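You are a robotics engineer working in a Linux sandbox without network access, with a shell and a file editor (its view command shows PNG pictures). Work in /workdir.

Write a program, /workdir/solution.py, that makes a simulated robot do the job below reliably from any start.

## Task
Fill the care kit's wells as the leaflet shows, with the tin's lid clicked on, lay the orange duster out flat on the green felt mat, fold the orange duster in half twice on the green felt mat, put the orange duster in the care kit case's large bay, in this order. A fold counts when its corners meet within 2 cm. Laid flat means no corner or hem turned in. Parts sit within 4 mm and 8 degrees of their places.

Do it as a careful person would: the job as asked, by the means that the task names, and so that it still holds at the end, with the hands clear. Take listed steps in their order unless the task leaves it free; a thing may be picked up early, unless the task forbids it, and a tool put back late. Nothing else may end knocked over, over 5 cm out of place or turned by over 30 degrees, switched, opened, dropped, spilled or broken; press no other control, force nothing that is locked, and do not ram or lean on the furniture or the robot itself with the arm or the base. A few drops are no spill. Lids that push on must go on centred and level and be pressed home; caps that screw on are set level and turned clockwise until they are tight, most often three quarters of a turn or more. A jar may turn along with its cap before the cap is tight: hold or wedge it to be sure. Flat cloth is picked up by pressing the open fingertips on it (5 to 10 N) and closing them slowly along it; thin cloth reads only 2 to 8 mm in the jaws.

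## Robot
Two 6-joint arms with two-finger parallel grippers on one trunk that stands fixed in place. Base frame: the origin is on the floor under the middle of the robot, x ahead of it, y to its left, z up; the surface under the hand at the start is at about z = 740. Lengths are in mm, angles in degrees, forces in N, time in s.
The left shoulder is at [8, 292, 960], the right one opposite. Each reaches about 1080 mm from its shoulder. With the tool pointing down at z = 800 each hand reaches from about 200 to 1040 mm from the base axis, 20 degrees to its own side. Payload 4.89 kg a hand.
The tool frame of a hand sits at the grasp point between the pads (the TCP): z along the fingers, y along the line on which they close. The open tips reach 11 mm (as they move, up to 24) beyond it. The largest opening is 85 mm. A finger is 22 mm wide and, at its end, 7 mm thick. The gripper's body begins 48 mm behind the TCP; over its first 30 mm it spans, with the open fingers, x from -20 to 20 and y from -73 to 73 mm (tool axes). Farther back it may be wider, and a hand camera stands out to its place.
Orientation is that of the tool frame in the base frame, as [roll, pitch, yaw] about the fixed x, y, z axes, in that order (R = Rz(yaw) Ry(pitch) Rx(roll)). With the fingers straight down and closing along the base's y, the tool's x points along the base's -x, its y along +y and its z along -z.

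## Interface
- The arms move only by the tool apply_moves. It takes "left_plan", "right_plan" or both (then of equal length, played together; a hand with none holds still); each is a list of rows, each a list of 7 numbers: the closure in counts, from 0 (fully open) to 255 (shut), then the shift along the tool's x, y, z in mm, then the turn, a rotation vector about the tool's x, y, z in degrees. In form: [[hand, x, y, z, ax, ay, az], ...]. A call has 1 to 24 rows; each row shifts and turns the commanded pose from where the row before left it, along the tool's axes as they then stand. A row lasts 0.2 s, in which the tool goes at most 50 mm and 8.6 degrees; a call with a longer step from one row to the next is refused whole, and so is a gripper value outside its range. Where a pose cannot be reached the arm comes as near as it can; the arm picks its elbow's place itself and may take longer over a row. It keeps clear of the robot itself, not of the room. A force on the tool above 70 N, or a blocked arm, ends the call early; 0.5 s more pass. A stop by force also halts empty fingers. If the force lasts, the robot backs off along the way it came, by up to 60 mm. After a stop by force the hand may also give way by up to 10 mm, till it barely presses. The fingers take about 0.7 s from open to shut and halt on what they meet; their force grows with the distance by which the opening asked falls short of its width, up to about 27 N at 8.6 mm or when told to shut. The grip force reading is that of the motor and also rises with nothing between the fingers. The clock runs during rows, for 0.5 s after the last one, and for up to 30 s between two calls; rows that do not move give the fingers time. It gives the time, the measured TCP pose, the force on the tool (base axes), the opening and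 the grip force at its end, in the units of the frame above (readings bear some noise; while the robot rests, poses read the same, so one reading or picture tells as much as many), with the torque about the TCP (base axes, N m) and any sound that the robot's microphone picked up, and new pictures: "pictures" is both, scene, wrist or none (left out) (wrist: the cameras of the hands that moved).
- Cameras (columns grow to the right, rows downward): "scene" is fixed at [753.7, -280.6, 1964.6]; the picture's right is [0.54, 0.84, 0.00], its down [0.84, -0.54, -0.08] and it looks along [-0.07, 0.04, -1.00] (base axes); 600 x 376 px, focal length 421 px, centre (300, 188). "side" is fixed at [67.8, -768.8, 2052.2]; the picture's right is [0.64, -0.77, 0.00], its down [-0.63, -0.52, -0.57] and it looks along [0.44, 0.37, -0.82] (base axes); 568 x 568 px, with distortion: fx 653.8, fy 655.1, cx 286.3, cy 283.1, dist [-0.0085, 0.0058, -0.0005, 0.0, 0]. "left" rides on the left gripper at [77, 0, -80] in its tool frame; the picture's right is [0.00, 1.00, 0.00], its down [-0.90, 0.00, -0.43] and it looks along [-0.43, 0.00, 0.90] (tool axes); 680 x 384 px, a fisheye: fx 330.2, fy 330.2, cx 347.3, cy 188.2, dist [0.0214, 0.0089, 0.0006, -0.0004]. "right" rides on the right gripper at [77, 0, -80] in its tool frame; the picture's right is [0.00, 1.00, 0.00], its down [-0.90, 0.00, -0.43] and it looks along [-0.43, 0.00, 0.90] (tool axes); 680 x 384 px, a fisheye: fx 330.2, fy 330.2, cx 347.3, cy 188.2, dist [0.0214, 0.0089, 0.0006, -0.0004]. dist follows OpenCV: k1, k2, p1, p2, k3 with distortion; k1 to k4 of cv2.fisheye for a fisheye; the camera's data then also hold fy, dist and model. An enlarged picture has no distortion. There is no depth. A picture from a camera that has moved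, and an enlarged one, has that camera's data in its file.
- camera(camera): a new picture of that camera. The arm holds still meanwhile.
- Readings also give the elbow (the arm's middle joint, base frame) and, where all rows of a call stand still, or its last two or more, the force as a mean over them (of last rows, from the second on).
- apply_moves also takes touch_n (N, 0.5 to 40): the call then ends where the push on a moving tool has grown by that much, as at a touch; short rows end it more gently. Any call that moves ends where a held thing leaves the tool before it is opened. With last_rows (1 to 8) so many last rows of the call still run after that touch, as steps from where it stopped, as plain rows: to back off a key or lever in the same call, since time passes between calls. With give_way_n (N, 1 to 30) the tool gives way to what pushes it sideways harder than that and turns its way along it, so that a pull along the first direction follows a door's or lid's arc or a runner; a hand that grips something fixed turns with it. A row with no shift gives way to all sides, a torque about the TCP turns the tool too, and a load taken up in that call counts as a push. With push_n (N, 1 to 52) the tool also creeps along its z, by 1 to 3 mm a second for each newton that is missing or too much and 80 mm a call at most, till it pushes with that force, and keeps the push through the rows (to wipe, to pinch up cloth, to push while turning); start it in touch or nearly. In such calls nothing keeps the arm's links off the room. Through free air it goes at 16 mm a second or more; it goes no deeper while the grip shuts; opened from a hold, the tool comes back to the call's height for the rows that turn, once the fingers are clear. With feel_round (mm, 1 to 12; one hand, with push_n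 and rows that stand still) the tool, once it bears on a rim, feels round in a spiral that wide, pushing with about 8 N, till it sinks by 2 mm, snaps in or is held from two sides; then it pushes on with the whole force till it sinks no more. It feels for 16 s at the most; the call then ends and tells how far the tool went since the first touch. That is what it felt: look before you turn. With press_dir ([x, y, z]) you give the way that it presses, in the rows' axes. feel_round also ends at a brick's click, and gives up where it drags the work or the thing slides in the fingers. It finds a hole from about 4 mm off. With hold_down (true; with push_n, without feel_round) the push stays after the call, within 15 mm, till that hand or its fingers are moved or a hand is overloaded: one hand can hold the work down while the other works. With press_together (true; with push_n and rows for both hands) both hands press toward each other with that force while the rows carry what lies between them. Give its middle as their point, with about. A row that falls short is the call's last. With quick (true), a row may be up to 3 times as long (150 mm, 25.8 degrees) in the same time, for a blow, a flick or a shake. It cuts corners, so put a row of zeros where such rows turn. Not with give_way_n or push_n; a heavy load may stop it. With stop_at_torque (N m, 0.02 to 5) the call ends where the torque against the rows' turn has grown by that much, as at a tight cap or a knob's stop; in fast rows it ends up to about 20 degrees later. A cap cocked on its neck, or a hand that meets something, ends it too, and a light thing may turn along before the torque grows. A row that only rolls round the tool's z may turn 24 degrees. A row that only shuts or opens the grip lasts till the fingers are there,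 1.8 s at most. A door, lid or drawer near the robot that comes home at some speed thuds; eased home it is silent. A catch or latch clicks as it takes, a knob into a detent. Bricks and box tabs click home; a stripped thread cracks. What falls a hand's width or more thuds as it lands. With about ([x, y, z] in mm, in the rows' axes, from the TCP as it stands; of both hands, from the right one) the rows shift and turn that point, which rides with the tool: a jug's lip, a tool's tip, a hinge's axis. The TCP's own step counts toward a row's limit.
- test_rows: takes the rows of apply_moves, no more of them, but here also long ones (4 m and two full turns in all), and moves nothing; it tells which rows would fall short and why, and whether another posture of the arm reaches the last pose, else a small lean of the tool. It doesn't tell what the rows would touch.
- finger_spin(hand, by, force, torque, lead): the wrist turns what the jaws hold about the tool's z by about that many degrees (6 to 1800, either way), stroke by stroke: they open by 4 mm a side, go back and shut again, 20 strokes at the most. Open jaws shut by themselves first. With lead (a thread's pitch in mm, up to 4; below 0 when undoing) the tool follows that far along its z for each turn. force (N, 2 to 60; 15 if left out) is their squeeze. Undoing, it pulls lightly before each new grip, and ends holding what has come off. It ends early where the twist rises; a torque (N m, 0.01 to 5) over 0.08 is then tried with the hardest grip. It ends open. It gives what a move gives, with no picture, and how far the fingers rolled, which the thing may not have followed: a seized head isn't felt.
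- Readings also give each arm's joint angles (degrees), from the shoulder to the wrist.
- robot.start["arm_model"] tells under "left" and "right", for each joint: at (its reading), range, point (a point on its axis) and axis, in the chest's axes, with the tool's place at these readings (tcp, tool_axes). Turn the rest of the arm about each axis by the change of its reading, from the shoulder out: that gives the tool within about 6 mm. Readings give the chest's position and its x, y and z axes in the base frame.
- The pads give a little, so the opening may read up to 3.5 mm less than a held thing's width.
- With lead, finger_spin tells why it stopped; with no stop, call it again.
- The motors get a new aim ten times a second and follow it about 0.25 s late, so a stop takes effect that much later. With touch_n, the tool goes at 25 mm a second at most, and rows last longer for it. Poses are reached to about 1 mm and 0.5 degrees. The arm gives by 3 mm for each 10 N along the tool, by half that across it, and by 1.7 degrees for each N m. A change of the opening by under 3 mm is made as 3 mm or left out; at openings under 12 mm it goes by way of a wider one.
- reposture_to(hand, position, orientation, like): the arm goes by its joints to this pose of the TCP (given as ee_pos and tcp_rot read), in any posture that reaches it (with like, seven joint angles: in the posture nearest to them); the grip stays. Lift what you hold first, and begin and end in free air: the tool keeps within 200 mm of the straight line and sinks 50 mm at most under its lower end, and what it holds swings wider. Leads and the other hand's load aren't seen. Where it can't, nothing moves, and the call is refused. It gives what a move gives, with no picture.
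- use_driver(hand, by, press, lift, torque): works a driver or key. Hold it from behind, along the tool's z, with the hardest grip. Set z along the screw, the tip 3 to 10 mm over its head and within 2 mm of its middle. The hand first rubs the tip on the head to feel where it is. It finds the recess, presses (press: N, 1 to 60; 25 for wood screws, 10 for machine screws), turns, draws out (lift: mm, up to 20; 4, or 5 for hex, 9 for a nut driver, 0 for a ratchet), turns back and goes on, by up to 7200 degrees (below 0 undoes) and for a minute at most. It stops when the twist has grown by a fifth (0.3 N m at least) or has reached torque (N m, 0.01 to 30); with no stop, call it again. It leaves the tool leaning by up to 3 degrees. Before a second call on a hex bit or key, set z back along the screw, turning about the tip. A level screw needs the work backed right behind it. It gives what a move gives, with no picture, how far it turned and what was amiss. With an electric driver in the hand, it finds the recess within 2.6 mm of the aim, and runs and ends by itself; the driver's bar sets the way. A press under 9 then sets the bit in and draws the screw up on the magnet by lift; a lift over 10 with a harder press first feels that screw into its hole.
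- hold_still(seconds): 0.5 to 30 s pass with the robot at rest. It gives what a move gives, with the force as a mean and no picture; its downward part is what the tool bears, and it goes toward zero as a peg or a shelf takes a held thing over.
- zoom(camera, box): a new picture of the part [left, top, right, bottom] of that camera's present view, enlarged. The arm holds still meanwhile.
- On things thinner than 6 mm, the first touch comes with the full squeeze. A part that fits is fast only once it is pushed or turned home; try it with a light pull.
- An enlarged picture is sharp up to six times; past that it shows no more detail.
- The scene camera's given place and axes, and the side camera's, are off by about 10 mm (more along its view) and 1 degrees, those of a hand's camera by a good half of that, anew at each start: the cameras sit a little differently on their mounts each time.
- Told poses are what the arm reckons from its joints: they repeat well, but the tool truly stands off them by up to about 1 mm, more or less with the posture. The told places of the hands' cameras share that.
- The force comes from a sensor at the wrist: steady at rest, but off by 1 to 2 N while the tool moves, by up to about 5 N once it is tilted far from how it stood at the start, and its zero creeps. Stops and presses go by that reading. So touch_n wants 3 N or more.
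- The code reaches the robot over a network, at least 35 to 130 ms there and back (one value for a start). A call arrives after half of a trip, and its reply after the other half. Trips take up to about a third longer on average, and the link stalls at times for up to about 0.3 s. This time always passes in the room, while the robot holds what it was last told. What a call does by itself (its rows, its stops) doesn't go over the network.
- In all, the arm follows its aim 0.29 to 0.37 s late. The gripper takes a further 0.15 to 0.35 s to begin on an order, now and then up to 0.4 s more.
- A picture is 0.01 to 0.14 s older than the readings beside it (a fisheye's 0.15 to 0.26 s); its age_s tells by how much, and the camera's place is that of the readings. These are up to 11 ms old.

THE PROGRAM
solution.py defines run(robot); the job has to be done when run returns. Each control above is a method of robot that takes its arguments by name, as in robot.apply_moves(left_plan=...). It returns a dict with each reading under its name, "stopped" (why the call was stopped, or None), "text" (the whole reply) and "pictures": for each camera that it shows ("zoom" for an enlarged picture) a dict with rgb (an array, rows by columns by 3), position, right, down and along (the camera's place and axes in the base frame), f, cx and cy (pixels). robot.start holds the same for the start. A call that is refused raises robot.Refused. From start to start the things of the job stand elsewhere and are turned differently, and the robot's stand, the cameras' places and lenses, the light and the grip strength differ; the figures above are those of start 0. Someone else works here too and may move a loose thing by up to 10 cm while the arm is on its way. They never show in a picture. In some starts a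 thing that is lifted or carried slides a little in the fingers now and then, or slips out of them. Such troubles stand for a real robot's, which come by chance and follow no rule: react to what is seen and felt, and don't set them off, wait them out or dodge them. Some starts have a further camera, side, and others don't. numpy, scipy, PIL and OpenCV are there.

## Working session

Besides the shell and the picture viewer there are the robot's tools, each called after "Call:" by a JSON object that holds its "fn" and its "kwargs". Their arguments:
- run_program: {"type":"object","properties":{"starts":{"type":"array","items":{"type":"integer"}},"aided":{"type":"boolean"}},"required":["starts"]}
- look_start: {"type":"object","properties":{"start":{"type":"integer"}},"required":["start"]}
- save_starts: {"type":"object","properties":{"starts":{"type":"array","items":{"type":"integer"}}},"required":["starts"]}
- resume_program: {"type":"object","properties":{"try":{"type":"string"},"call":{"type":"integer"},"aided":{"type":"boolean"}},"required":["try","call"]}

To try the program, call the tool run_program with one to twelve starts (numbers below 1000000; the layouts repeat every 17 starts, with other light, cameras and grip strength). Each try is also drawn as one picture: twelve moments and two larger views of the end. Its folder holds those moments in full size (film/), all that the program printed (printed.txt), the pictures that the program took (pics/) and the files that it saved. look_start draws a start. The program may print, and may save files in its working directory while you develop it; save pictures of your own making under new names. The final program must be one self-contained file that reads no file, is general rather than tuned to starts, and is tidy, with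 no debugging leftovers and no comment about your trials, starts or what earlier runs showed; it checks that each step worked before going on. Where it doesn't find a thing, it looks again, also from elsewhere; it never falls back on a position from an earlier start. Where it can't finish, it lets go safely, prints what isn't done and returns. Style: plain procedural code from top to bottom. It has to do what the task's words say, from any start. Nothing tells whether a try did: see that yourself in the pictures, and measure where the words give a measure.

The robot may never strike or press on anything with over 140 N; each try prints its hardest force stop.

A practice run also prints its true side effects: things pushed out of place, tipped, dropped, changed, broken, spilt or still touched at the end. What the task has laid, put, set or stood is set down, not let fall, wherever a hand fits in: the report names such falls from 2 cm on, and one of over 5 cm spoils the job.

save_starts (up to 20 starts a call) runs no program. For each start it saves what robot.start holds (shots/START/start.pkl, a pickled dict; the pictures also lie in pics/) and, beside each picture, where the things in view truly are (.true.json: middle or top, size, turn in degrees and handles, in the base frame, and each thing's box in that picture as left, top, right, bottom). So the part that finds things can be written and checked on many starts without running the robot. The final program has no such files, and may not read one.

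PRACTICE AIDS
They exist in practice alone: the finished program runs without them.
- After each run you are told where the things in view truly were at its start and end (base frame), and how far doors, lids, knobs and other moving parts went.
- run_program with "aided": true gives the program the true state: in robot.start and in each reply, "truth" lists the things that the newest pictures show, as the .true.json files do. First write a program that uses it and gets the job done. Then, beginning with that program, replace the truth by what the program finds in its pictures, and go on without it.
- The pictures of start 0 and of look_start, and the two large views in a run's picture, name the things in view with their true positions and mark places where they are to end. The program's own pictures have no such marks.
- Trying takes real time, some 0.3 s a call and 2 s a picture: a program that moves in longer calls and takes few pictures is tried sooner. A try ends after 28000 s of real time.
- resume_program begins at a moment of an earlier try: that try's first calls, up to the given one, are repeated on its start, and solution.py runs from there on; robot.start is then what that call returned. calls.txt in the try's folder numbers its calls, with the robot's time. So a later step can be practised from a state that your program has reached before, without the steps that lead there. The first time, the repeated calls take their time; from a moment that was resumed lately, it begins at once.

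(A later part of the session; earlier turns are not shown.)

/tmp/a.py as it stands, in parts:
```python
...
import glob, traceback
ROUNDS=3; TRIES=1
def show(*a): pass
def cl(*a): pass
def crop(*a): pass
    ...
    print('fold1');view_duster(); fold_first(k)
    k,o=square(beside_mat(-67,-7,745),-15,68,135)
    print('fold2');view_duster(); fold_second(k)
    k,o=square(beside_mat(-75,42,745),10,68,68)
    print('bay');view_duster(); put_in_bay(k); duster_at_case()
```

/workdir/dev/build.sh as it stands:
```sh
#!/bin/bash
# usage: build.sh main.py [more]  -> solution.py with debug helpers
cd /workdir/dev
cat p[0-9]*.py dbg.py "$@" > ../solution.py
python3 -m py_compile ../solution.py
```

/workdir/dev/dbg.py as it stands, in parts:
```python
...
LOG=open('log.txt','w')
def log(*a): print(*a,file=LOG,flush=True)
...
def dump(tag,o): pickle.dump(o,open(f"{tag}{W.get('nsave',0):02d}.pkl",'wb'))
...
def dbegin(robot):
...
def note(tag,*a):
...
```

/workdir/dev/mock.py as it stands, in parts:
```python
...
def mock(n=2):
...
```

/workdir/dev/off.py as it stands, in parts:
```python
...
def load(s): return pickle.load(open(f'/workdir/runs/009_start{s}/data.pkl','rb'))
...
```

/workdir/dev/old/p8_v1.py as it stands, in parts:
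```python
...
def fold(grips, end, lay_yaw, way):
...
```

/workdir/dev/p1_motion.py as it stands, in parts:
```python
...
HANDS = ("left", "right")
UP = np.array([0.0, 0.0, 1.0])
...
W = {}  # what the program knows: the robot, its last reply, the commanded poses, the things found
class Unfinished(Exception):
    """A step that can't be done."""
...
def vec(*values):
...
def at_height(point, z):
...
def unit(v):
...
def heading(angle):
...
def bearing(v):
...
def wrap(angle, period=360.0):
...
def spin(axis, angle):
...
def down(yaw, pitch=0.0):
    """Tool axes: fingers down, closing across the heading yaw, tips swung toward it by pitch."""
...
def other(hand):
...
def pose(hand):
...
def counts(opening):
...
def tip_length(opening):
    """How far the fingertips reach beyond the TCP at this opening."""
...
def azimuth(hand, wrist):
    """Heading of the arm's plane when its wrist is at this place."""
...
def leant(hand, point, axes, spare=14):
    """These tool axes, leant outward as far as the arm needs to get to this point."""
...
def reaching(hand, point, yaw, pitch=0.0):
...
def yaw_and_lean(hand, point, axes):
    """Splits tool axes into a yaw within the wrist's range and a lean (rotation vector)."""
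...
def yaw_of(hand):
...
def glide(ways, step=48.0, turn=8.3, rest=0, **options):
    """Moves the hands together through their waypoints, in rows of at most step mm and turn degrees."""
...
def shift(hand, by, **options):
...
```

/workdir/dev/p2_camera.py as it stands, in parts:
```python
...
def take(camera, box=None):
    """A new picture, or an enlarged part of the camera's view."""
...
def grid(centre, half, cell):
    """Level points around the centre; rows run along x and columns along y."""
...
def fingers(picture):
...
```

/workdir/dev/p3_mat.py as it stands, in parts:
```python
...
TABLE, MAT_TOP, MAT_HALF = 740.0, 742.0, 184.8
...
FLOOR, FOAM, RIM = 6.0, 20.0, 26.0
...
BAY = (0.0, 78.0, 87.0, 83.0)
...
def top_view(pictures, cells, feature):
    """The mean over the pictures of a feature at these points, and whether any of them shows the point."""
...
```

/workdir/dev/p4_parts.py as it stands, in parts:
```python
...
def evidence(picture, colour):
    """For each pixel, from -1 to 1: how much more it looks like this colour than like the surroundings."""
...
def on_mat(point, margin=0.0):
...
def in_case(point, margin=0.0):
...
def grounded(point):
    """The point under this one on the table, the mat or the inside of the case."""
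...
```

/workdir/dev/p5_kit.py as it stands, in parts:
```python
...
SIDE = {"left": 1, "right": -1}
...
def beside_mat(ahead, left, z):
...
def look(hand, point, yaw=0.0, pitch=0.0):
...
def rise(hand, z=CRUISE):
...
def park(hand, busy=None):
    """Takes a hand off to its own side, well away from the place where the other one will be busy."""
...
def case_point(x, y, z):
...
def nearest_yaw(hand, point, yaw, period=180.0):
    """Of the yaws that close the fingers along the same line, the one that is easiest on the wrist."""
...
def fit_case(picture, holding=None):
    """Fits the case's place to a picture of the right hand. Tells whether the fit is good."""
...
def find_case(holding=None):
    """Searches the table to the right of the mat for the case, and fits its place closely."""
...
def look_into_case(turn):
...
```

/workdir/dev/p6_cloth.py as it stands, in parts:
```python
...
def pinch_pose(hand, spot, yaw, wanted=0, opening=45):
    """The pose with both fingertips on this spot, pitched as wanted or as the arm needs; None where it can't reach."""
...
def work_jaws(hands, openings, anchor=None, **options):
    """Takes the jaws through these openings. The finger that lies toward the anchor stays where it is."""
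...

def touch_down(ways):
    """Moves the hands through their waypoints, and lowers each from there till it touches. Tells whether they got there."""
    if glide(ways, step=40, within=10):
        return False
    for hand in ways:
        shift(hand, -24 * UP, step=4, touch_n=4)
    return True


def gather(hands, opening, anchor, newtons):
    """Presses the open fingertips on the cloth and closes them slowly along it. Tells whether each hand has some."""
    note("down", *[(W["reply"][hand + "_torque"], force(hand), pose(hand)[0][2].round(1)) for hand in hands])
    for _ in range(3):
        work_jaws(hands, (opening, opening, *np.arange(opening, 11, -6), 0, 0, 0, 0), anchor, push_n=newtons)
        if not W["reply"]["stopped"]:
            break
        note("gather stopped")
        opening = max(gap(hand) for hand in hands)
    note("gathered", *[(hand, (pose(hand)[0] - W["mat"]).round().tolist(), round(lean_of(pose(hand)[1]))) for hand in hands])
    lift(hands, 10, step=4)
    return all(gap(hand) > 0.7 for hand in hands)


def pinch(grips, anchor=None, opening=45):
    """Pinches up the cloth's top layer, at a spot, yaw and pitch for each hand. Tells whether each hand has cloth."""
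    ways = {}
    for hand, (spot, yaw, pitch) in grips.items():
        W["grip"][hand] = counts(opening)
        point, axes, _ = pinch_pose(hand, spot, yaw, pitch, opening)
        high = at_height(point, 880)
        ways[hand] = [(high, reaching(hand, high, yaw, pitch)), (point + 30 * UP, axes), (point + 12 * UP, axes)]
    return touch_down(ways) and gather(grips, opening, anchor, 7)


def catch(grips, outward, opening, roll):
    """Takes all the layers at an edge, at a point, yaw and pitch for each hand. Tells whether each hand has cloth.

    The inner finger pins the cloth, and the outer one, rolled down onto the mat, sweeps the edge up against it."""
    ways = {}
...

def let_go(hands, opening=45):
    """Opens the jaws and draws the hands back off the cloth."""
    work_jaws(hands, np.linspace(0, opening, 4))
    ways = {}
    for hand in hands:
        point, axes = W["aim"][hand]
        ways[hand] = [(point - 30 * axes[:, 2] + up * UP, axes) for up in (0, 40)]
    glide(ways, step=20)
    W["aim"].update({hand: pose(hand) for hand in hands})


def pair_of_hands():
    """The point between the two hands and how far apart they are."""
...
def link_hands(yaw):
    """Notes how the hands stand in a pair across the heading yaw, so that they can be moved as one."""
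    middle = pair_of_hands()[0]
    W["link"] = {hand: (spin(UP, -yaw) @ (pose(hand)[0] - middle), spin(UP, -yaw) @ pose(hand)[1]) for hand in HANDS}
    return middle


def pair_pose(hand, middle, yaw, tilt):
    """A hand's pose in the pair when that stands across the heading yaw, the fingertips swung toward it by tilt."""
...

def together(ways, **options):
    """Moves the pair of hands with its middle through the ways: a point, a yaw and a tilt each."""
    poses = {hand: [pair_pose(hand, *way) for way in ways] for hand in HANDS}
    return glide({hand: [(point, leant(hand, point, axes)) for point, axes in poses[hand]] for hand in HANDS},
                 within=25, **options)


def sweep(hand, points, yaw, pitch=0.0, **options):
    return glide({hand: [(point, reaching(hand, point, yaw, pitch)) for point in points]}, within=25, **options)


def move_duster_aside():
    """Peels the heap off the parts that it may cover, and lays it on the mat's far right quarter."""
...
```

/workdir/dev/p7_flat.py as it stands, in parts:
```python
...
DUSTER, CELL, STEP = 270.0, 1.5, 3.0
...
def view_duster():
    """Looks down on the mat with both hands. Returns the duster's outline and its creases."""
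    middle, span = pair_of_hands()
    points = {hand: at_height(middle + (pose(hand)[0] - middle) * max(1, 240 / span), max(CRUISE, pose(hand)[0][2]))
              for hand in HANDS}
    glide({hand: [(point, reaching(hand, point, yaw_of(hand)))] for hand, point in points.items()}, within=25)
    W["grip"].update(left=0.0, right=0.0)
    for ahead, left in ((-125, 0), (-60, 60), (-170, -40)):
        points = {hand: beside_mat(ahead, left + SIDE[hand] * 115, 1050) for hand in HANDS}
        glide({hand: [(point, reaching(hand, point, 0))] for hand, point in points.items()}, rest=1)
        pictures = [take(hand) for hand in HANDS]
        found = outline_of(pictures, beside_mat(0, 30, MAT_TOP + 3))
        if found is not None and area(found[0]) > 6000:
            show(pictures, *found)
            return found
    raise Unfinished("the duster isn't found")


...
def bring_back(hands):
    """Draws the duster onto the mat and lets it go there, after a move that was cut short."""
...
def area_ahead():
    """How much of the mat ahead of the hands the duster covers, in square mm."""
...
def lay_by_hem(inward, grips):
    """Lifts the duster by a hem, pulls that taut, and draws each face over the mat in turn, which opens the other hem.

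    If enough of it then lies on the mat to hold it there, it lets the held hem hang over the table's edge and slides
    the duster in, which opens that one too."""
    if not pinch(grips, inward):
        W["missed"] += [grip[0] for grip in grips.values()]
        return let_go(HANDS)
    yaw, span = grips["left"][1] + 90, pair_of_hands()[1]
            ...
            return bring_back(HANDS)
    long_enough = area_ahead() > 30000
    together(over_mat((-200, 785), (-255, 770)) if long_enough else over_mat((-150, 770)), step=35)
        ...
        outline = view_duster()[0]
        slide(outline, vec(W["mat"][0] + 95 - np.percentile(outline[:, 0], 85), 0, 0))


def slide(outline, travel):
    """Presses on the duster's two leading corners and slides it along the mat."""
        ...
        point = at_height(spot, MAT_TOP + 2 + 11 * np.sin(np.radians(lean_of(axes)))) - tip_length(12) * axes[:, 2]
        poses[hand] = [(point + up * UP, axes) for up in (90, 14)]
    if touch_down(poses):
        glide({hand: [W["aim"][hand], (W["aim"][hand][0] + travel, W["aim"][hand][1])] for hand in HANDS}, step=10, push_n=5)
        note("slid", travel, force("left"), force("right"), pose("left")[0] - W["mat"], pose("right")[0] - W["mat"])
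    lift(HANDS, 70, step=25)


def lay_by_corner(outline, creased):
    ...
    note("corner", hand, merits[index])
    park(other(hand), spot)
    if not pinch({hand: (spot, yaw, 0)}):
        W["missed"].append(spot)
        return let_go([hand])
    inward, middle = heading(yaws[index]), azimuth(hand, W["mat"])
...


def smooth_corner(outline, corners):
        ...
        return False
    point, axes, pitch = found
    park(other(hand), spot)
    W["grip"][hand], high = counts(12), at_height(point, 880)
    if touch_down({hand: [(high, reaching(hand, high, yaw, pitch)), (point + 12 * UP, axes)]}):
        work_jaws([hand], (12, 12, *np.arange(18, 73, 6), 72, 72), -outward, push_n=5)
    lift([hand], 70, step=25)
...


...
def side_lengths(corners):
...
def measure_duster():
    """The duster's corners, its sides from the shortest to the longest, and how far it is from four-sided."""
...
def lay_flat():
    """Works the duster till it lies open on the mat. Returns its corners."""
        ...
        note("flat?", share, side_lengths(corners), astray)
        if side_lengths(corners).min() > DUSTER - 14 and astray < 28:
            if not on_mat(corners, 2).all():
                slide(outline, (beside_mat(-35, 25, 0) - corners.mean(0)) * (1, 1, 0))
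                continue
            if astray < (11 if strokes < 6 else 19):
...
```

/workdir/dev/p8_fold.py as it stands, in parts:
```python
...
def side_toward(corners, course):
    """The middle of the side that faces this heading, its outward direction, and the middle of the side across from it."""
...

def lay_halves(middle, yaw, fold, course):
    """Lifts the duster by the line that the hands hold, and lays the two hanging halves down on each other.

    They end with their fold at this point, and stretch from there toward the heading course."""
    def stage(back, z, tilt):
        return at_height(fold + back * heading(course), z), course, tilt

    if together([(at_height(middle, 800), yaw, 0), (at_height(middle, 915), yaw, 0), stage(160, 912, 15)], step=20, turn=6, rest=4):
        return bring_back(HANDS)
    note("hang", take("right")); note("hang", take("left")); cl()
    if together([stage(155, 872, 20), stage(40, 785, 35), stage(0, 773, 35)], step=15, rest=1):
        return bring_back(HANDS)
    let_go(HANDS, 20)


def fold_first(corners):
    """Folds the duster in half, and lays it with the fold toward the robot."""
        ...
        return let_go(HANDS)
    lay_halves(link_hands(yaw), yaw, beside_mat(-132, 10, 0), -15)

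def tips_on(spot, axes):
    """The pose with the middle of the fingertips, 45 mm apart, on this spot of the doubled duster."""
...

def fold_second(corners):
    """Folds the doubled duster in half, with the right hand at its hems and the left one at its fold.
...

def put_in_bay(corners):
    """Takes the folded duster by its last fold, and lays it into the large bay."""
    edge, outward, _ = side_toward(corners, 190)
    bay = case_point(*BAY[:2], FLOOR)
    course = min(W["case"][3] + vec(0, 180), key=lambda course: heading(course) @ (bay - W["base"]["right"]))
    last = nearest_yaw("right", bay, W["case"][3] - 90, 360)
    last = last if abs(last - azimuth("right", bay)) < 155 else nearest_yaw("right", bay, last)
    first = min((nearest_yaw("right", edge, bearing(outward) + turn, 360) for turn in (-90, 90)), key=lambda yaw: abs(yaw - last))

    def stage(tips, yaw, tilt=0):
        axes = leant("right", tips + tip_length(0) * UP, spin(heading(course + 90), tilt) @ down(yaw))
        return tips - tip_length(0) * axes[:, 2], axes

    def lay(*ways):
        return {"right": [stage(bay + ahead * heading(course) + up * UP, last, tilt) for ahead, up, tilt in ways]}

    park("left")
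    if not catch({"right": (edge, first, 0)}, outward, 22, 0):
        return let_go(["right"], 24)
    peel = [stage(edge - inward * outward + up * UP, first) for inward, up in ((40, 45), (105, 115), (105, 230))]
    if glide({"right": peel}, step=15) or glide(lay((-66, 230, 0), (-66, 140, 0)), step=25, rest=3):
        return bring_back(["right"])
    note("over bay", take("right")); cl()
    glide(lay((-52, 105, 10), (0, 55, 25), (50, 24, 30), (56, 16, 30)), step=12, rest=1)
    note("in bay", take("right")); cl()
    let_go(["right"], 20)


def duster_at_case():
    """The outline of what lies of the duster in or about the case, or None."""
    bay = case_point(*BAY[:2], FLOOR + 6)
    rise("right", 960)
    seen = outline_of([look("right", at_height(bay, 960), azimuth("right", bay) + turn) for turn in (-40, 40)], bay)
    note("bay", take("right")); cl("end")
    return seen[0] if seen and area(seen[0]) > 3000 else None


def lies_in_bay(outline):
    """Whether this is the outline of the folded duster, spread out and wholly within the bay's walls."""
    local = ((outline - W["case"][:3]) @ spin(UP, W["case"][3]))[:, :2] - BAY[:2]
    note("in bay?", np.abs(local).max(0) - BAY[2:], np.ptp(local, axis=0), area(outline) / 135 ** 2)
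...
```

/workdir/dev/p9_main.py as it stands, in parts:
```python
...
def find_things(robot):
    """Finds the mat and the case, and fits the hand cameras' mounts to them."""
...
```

```bash
cd /workdir/runs; for s in 10 15 16 3 6 5; do grep -A2 -m1 " hang " 047_start$s/log.txt | grep cloth | cut -c1-120; done; cd ../dev; mkdir -p old/v47; cp p[0-9]*.py old/v47/
python3 - <<'E'
def sub(f,a,b):
    s=open(f).read(); assert s.count(a)==1,(f,a,s.count(a)); open(f,'w').write(s.replace(a,b))
def cut(f,a,b,new):
    s=open(f).read(); i=s.index(a); j=s.index(b,i+1) if b else len(s); open(f,'w').write(s[:i]+new+s[j:])

cut('p6_cloth.py','def touch_down(','def gather(','''def half_way_round(poses):
    """Poses on the way to these that keep the two hands well apart while the line between them turns."""
    now, then = (np.array([source[hand][0] for hand in HANDS]) for source in (W["aim"], poses))
    line = heading(bearing(now[0] - now[1]) + wrap(bearing(then[0] - then[1]) - bearing(now[0] - now[1])) / 2)
    apart = max(290, np.linalg.norm(now[0] - now[1] + then[0] - then[1]) / 2)
    points = {hand: (now + then).mean(0) / 2 + SIDE[hand] * line * apart / 2 for hand in HANDS}
    return {hand: (point, reaching(hand, point, (yaw_of(hand) + yaw_and_lean(hand, *poses[hand])[0]) / 2))
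            for hand, point in points.items()}


def touch_down(poses):
    """Brings the hands over these poses, and lowers each till it touches. Tells whether they got there."""
    ways = {}
    for hand, (point, axes) in poses.items():
        away = point - poses.get(other(hand), (point,))[0]
        spread = unit(away) * np.clip(300 - np.linalg.norm(away), 0, 70) * (1 - unit(away)[0]) / 2
        ways[hand] = [(point + by, leant(hand, point + by, axes, spare))
                      for by, spare in ((spread + 125 * UP, 14), (40 * UP, 6), (12 * UP, 6))]
    if len(ways) > 1:
        first = half_way_round({hand: way[0] for hand, way in ways.items()})
        ways = {hand: [first[hand], *way] for hand, way in ways.items()}
    if glide(ways, step=40, within=10):
        return False
    for hand in ways:
        shift(hand, -24 * UP, step=4, touch_n=4)
    return True


''')
cut('p6_cloth.py','def pinch(grips','def let_go(','''def pinch(grips, anchor=None, opening=45):
    """Pinches up the cloth's top layer, at a spot, yaw and pitch for each hand. Tells whether each hand has cloth."""
    W["grip"].update({hand: counts(opening) for hand in grips})
    poses = {hand: pinch_pose(hand, *grip, opening)[:2] for hand, grip in grips.items()}
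    return touch_down(poses) and gather(grips, opening, anchor, 7)


def catch(hand, edge, outward, yaw, opening):
    """Takes the layers at an edge: the inner finger pins them, and the outer one sweeps the edge up against it."""
    W["grip"][hand] = counts(opening)
    point = at_height(edge - (opening / 2 - 6) * outward, MAT_TOP + 4 + tip_length(opening))
    return touch_down({hand: (point, down(yaw))}) and gather([hand], opening, -outward, 9)


''')
sub('p6_cloth.py','''    middle = pair_of_hands()[0]
    W["link"]''','''    middle = pair_of_hands()[0]
    W["pair"] = vec(*middle, yaw, 0)
    W["link"]''')
cut('p6_cloth.py','def together(','def sweep(','''def together(ways, **options):
    """Moves the pair of hands with its middle through the ways: a point, a yaw and a tilt each."""
    poses = {hand: [] for hand in HANDS}
    for middle, yaw, tilt in ways:
        last, W["pair"] = W["pair"], vec(*middle, yaw, tilt)
        for way, hand in itertools.product(np.linspace(last, W["pair"], 2 + int(abs(yaw - last[3]) / 16))[1:], HANDS):
            point, axes = pair_pose(hand, way[:3], *way[3:])
            poses[hand].append((point, leant(hand, point, axes)))
    return glide(poses, within=25, **options)


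''')

sub('p7_flat.py','''        glide({hand: [(point, reaching(hand, point, 0))] for hand, point in points.items()}, rest=1)
''','''        poses = {hand: (point, reaching(hand, point, 0)) for hand, point in points.items()}
        first = half_way_round(poses)
        glide({hand: [first[hand], poses[hand]] for hand in HANDS}, rest=1)
''')
sub('p7_flat.py','area_ahead() > 30000','area_ahead() > 24000')
sub('p7_flat.py','''        slide(outline, vec(W["mat"][0] + 95 - np.percentile(outline[:, 0], 85), 0, 0))
''','''        ahead, left, _ = (outline - W["mat"]).T
        slide(outline, vec(100 - np.percentile(ahead, 85), 28 - (left.min() + left.max()) / 2, 0))
''')
sub('p7_flat.py','''        poses[hand] = [(point + up * UP, axes) for up in (90, 14)]
''','''        poses[hand] = (point, axes)
''')
sub('p7_flat.py','''        glide({hand: [W["aim"][hand], (W["aim"][hand][0] + travel, W["aim"][hand][1])] for hand in HANDS}, step=10, push_n=5)
''','''        glide({hand: [(point, axes)] * 2 + [(point + travel, axes)] for hand, (point, axes) in W["aim"].items()}, step=10, push_n=8)
''')
cut('p7_flat.py','''    point, axes, pitch = found
    park''','''        work_jaws([hand], (12''','''    park(other(hand), spot)
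    W["grip"][hand] = counts(12)
    if touch_down({hand: found[:2]}):
''')
sub('p7_flat.py','''        if side_lengths(corners).min() > DUSTER - 14 and astray < 28:
            if not on_mat(corners, 2).all():
                slide(outline, (beside_mat(-35, 25, 0) - corners.mean(0)) * (1, 1, 0))
''','''        play_room = MAT_HALF - 10 - np.ptp(corners, axis=0).max() / 2
        if side_lengths(corners).min() > DUSTER - 14 and astray < 28 and play_room > -4:
            if not on_mat(corners, 2).all():
                goal = W["mat"] + np.clip(vec(-35, 28, 0), -abs(play_room), abs(play_room))
                slide(outline, (goal - corners.mean(0)) * (1, 1, 0))
''')

cut('p8_fold.py','def lay_halves(','def fold_first(','''def lay_halves(middle, yaw, fold, course):
    """Lifts the duster by the line that the hands hold, and draws the two hanging halves down onto the mat.

    They end with their fold at this point, and stretch from there toward the heading course."""
    def stages(*ways):
        return [(at_height(fold + (back, 0, 0), z), share * course, tilt) for back, z, share, tilt in ways]

    if together([(at_height(middle, 800), yaw, 0), (at_height(middle, 915), yaw, 0), *stages((255, 915, 0, 20))], step=20, turn=6, rest=4):
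        return bring_back(HANDS)
    note("hang", take("right")); note("hang", take("left")); cl()
    if together(stages((245, 900, 0, 20), (170, 872, 0, 22), (70, 803, 0.6, 33), (25, 778, 1, 35), (0, 773, 1, 35)), step=15, rest=1):
        return bring_back(HANDS)
    let_go(HANDS, 20)


''')
sub('p8_fold.py','beside_mat(-132, 10, 0), -15)','beside_mat(-152, 44, 0), -10)')
cut('p8_fold.py','def fold_second(','def put_in_bay(','''def hem_shift(hem, outward):
    """How far inward the duster's edge lies from this point, as the right hand sees it between its fingers."""
    inward = np.arange(-15.0, 30)
    values, seen = top_view([take("right")], at_height(hem, MAT_TOP + 2) - inward[:, None] * outward, redness)
    return inward[seen & (values > 0.06)].min(initial=30)


def fold_second(corners):
    """Folds the doubled duster in half, with the right hand at its hems and the left one at its fold.

    A pinch takes only the layer that the fingertips touch. So the right hand first slides the upper hem back a little,
    and rocks its fingertips down onto the lower one, unless that one has come along."""
    hem, outward, crease = side_toward(corners, -10)
    W["grip"].update(left=counts(45), right=counts(45))
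    if not touch_down({"right": tips_on(hem + 2 * outward, down(bearing(-outward))),
                       "left": tips_on(crease + 15 * outward, down(bearing(outward), 16))}):
        return let_go(HANDS)
    note("touched", crop("right"), hem_shift(hem, outward)); cl()
    point, axes = W["aim"]["right"]
    glide({"right": [(point, axes), (point - 19 * outward, axes)], "left": [W["aim"]["left"]] * 2}, step=3, push_n=6)
    note("slid", crop("right"), pose("right")[0] - point, hem_shift(hem, outward)); cl()
    if hem_shift(hem, outward) < 8:
        point, rock = W["aim"]["right"][0], spin(np.cross(UP, outward), 11)
        pivot = point + tip_length(45) * axes[:, 2] + 4 * outward
        glide({"right": [(pivot + rock @ (point - pivot), rock @ axes)], "left": [W["aim"]["left"]]}, turn=3, rest=1, push_n=6)
    if not gather(HANDS, 45, None, 7):
        return let_go(HANDS)
    note("caught", crop("right")); cl()
    yaw = bearing(outward) + 90
    lay_halves(link_hands(yaw), yaw, beside_mat(-140, 30, 0), 0)


''')
cut('p8_fold.py','def put_in_bay(',None,'''def put_in_bay(corners):
    """Takes the folded duster by an edge, and draws it over the case's rim into the large bay."""
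    edge, outward, _ = side_toward(corners, EDGE)
    bay = case_point(*BAY[:2], FLOOR)
    course = min(W["case"][3] + vec(0, 180), key=lambda course: heading(course) @ (bay - W["base"]["right"]))
    last = nearest_yaw("right", bay, W["case"][3] - 90, 360)
    last = last if abs(last - azimuth("right", bay)) < 155 else nearest_yaw("right", bay, last)
    first = nearest_yaw("right", edge, bearing(outward) + 90)

    def stage(tips, yaw, tilt=0):
        axes = leant("right", tips + tip_length(0) * UP, spin(heading(course + 90), tilt) @ down(yaw))
        return tips - tip_length(0) * axes[:, 2], axes

    def lay(*ways):
        return {"right": [stage(bay + ahead * heading(course) + up * UP, last, tilt) for ahead, up, tilt in ways]}

    park("left")
    if not catch("right", edge, outward, first, OPENING):
        return let_go(["right"], 24)
    note("edge caught", crop("right")); cl()
    peel = [stage(edge - inward * outward + up * UP, first) for inward, up in ((40, 45), (105, 115), (105, 230))]
    if glide({"right": peel}, step=15) or glide(lay((-135, 230, 10), (-135, 135, 15)), step=25, rest=3):
        return bring_back(["right"])
    note("over bay", take("right")); cl()
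    glide(lay((-125, 120, 15), (-65, 108, 18), (-10, 68, 25), (40, 30, 30), (58, 17, 30)), step=12, rest=1)
    note("in bay", take("right")); cl()
    let_go(["right"], 20)


def duster_at_case():
    """The level cells in and about the large bay that the duster covers."""
    bay = case_point(*BAY[:2], FLOOR + 8)
    rise("right", 960)
    W["grip"]["right"] = 0.0
    pictures = [look("right", at_height(bay, 960), azimuth("right", bay) + turn) for turn in (-40, 40)]
    cells = grid(bay, 210, 3.0)
    orange = top_view(pictures, cells, lambda picture: evidence(picture, "duster") > 0)[0] > 0.6
    labels, count = ndimage.label(ndimage.binary_opening(orange, iterations=2))
    sizes = np.bincount(labels[in_case(cells)], minlength=count + 1)[1:]
    note("bay", pictures[0], sizes); note("bay", pictures[1]); cl("end")
    return cells[ndimage.binary_fill_holes(labels == 1 + sizes.argmax())] if sizes.max(initial=0) > 200 else cells[0, :0]


def lies_in_bay(covered):
    """Whether these are the cells under the folded duster, spread out and wholly within the bay's walls."""
    local = ((covered - W["case"][:3]) @ spin(UP, W["case"][3]))[:, :2] - BAY[:2]
    note("in bay?", local.min(0) + BAY[2:], BAY[2:] - local.max(0), len(covered) * 9 / 136 ** 2)
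    return (np.abs(local) < vec(*BAY[2:]) + 6).all() and 0.75 < len(covered) * 9 / 136 ** 2 < 1.3


def take_back(covered, attempt):
    """Brings a duster that has come down badly in or about the case back to the mat."""
    spots = covered[np.argsort(np.linalg.norm(covered - covered.mean(0) - 20 * heading(120 * attempt), axis=1))]
    for spot, turn in itertools.product(spots[:len(spots) // 2], (0, 90)):
        yaw = nearest_yaw("right", spot, W["case"][3] + turn)
        if grounded(spot)[2] < TABLE + FLOOR + 4 and pinch_pose("right", spot, yaw):
            return bring_back(["right"]) if pinch({"right": (spot, yaw, 0)}) else let_go(["right"])


def fold_and_stow():
    """Lays the duster flat, folds it twice and puts it away. What comes out badly is opened and done again."""
    for _ in range(TRIES):
        fold_first(lay_flat())
        corners, sides, astray = measure_duster()
        if astray > 11 or sides[0] < 128 or sides[1] > 146 or sides[2] < 260 or sides[3] > 286:
            continue
        fold_second(corners)
        rise("right")
        if not fit_case(look_into_case(0)):
            find_case()
        corners, sides, astray = measure_duster()
        if astray > 14 or sides[0] < 122 or sides[3] > 152:
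            continue
        put_in_bay(corners)
        covered = duster_at_case()
        if len(covered) and lies_in_bay(covered):
            return
        for attempt in range(4):
            if len(covered):
                take_back(covered, attempt)
                covered = duster_at_case()
    raise Unfinished("the duster doesn't get folded and put away")
''')
E
sed -i 's/^ROUNDS=3; TRIES=1/ROUNDS=3; TRIES=1; EDGE=180; OPENING=28/; s/square(beside_mat(-67,-7,745),-15/square(beside_mat(-85,32,745),-10/; s/square(beside_mat(-75,42,745),10/square(beside_mat(-75,30,745),0/' /tmp/a.py; python3 /tmp/a.py 2>&1 | tr '\n' ';' | sed 's/smooth True //g' | cut -c1-4000
```

```text
   cloth  [[77, 106, 41], [71, 94, 25], [7, -168, 28], [5, -156, 23]] open 0.11 top 162.0 sides [ 21. 271.  13. 273.] di
   cloth  [[74, 92, 25], [18, -162, 46], [-11, -170, 40], [76, 80, 23]] open 0.12 top 160.0 sides [262.  32. 267.  12.] 
   cloth  [[71, 102, 28], [61, 100, 22], [-21, -161, 26], [-4, -163, 27]] open 0.11 top 159.0 sides [ 12. 275.  17. 277.
   cloth  [[88, 93, 24], [-1, -157, 23], [-27, -160, 27], [56, 98, 22]] open 0.15 top 158.0 sides [267.  26. 272.  32.] 
   cloth  [[21, -171, 27], [1, -163, 24], [73, 98, 24], [85, 92, 29]] open 0.11 top 160.0 sides [ 22. 272.  14. 272.] di
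   cloth  [[3, -171, 27], [-3, -163, 24], [69, 99, 23], [79, 94, 27]] open 0.11 top 161.0 sides [ 11. 273.  12. 277.] di
020_start0 [ 719.9 -180.7  742. ] 0.28 -0.66;REACH left [-26. -59.  13.] -3;REACH left [-26. -59.  13.] -3;REACH left [-26. -59.  13.] -3;REACH left [-26. -59.  13.] -3;REACH left [-26. -59.  16.] 1;fold1;fold2;bay;020_start1 [520.2  20.1 742. ] 0.37 -0.14;fold1;fold2;bay;020_start10 [ 769.6 -129.5  742. ] 0.42 0.21;fold1;fold2;bay;020_start13 [869.5 -28.9 742. ] 0.56 0.78;fold1;fold2;bay;020_start15 [669.9 -79.4 742. ] 0.36 -0.42;fold1;fold2;bay;020_start2 [ 720.4 -129.8  742. ] 0.37 -0.4;fold1;fold2;bay;020_start3 [ 720.4 -230.   742. ] 0.35 0.43;fold1;fold2;bay;020_start4 [ 870.3 -178.8  742. ] 0.26 -0.78;smooth False fold1;fold2;bay;020_start5 [769.3 -81.  742. ] 0.3 -0.72;fold1;fold2;bay;020_start6 [671.5 -31.6 742. ] 0.34 0.06;fold1;fold2;bay;020_start7 [819.9 -80.3 742. ] 0.47 -0.04;fold1;fold2;bay;020_start9 [ 770.1 -179.5  742. ] 0.45 0.54;fold1;fold2;bay;
```

```bash
cd /workdir/dev; cat > c1.py <<'E'
ROUNDS=12; TRIES=1; OPENING=28
import os
def variant():
    for k in range(100):
        try:
            os.mkdir(f'/workdir/dev/var/{k}'); return k
        except FileExistsError: pass
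put0=put_in_bay
def put_in_bay(corners):
    global EDGE
    EDGE=(180,0,90)[variant()%3]; log('EDGE',EDGE); put0(corners)
def run(robot):
    dbegin(robot); log('wall',time.strftime('%X'))
    try:
        find_things(robot)
        dump('W',{k:W[k] for k in('case','mount','gain','mat','mat place')})
        fold_and_stow()
        log('ALL DONE')
    except Unfinished as e: log('UNFINISHED',e)
    except Exception:
        import traceback; log(traceback.format_exc())
    log('wall',time.strftime('%X'))
E
cat > /tmp/b.py <<'E'
exec(open('/workdir/dev/mock.py').read())
import glob, traceback
ROUNDS=2; TRIES=1; EDGE=90; OPENING=28
def show(*a): pass
def cl(*a): pass
def crop(*a): pass
mock(2)
for f in sorted(glob.glob('/workdir/runs/047_start[0167]/view*.pkl'))[::4]:
    v=pickle.load(open(f,'rb'))
    W.update(v['W']); W['mat place']=vec(*W['mat'],0); W['robot'].r.pics={p['camera']:p for p in v['pictures']}
    try: print(f[14:],lay_flat().shape)
    except Unfinished as e: print(f[14:],e)
k=pickle.load(open(sorted(glob.glob('/workdir/runs/047_start6/keep*.pkl'))[-1],'rb')); print(k[0])
W.update({a:b for a,b in k[3].items() if b is not None}); W['robot'].r.pics={'right':k[2]}
c=duster_at_case(); print(len(c),lies_in_bay(c)); take_back(c,0)
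LOG.close(); print(open('/tmp/mock/log.txt').read()[-700:])
E
python3 /tmp/b.py; rm -rf var; mkdir var; ./build.sh c1.py
```

```text
047_start0/view01.pkl the duster doesn't come to lie flat
047_start0/view05.pkl the duster doesn't come to lie flat
047_start0/view09.pkl the duster doesn't come to lie flat
047_start0/view13.pkl the duster doesn't come to lie flat
047_start1/view02.pkl the duster doesn't come to lie flat
047_start1/view06.pkl the duster doesn't come to lie flat
047_start1/view10.pkl the duster doesn't come to lie flat
047_start1/view14.pkl the duster doesn't come to lie flat
047_start6/view03.pkl the duster doesn't come to lie flat
047_start6/view07.pkl the duster doesn't come to lie flat
047_start6/view11.pkl (4, 3)
047_start7/view02.pkl the duster doesn't come to lie flat
047_start7/view06.pkl the duster doesn't come to lie flat
047_start7/view10.pkl the duster doesn't come to lie flat
047_start7/view14.pkl the duster doesn't come to lie flat
bay
1843 False
7.6] 6.28 |  | gap 85.0 85.0
[6/408 #526] slid [20.9 -7.1 -0. ] [0. 0. 0.] [0. 0. 0.] [107.6 107.6  16.2] [  75.4 -114.1   14. ] |  | gap 12.0 12.0
[6/411 #531] flat? 1.03 [273.7 271.7 276.2 277.6] 6.28 |  | gap 85.0 85.0
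[6/415 #535] slid [20.9 -7.1 -0. ] [0. 0. 0.] [0. 0. 0.] [107.6 107.6  16.2] [  75.4 -114.1   14. ] |  | gap 12.0 12.0
[7/420 #544] bay [1842] |  | gap 85.0 85.0
[7/420 #544] bay |  | gap 85.0 85.0
[7/420 #544] in bay? [10.4 -6.9] [23.  29.2] 0.9 |  | gap 85.0 85.0
[7/422 #546] down ([0.0, 0.0, 0.0], array([0., 0., 0.]), np.float64(753.5)) |  | gap 85.0 45.0
[7/423 #547] gathered ('right', [-8.0, -435.0, 12.0], 0) |  | gap 85.0 2.0
[7/424 #548] BRING BACK |  | gap 85.0 2.0
```

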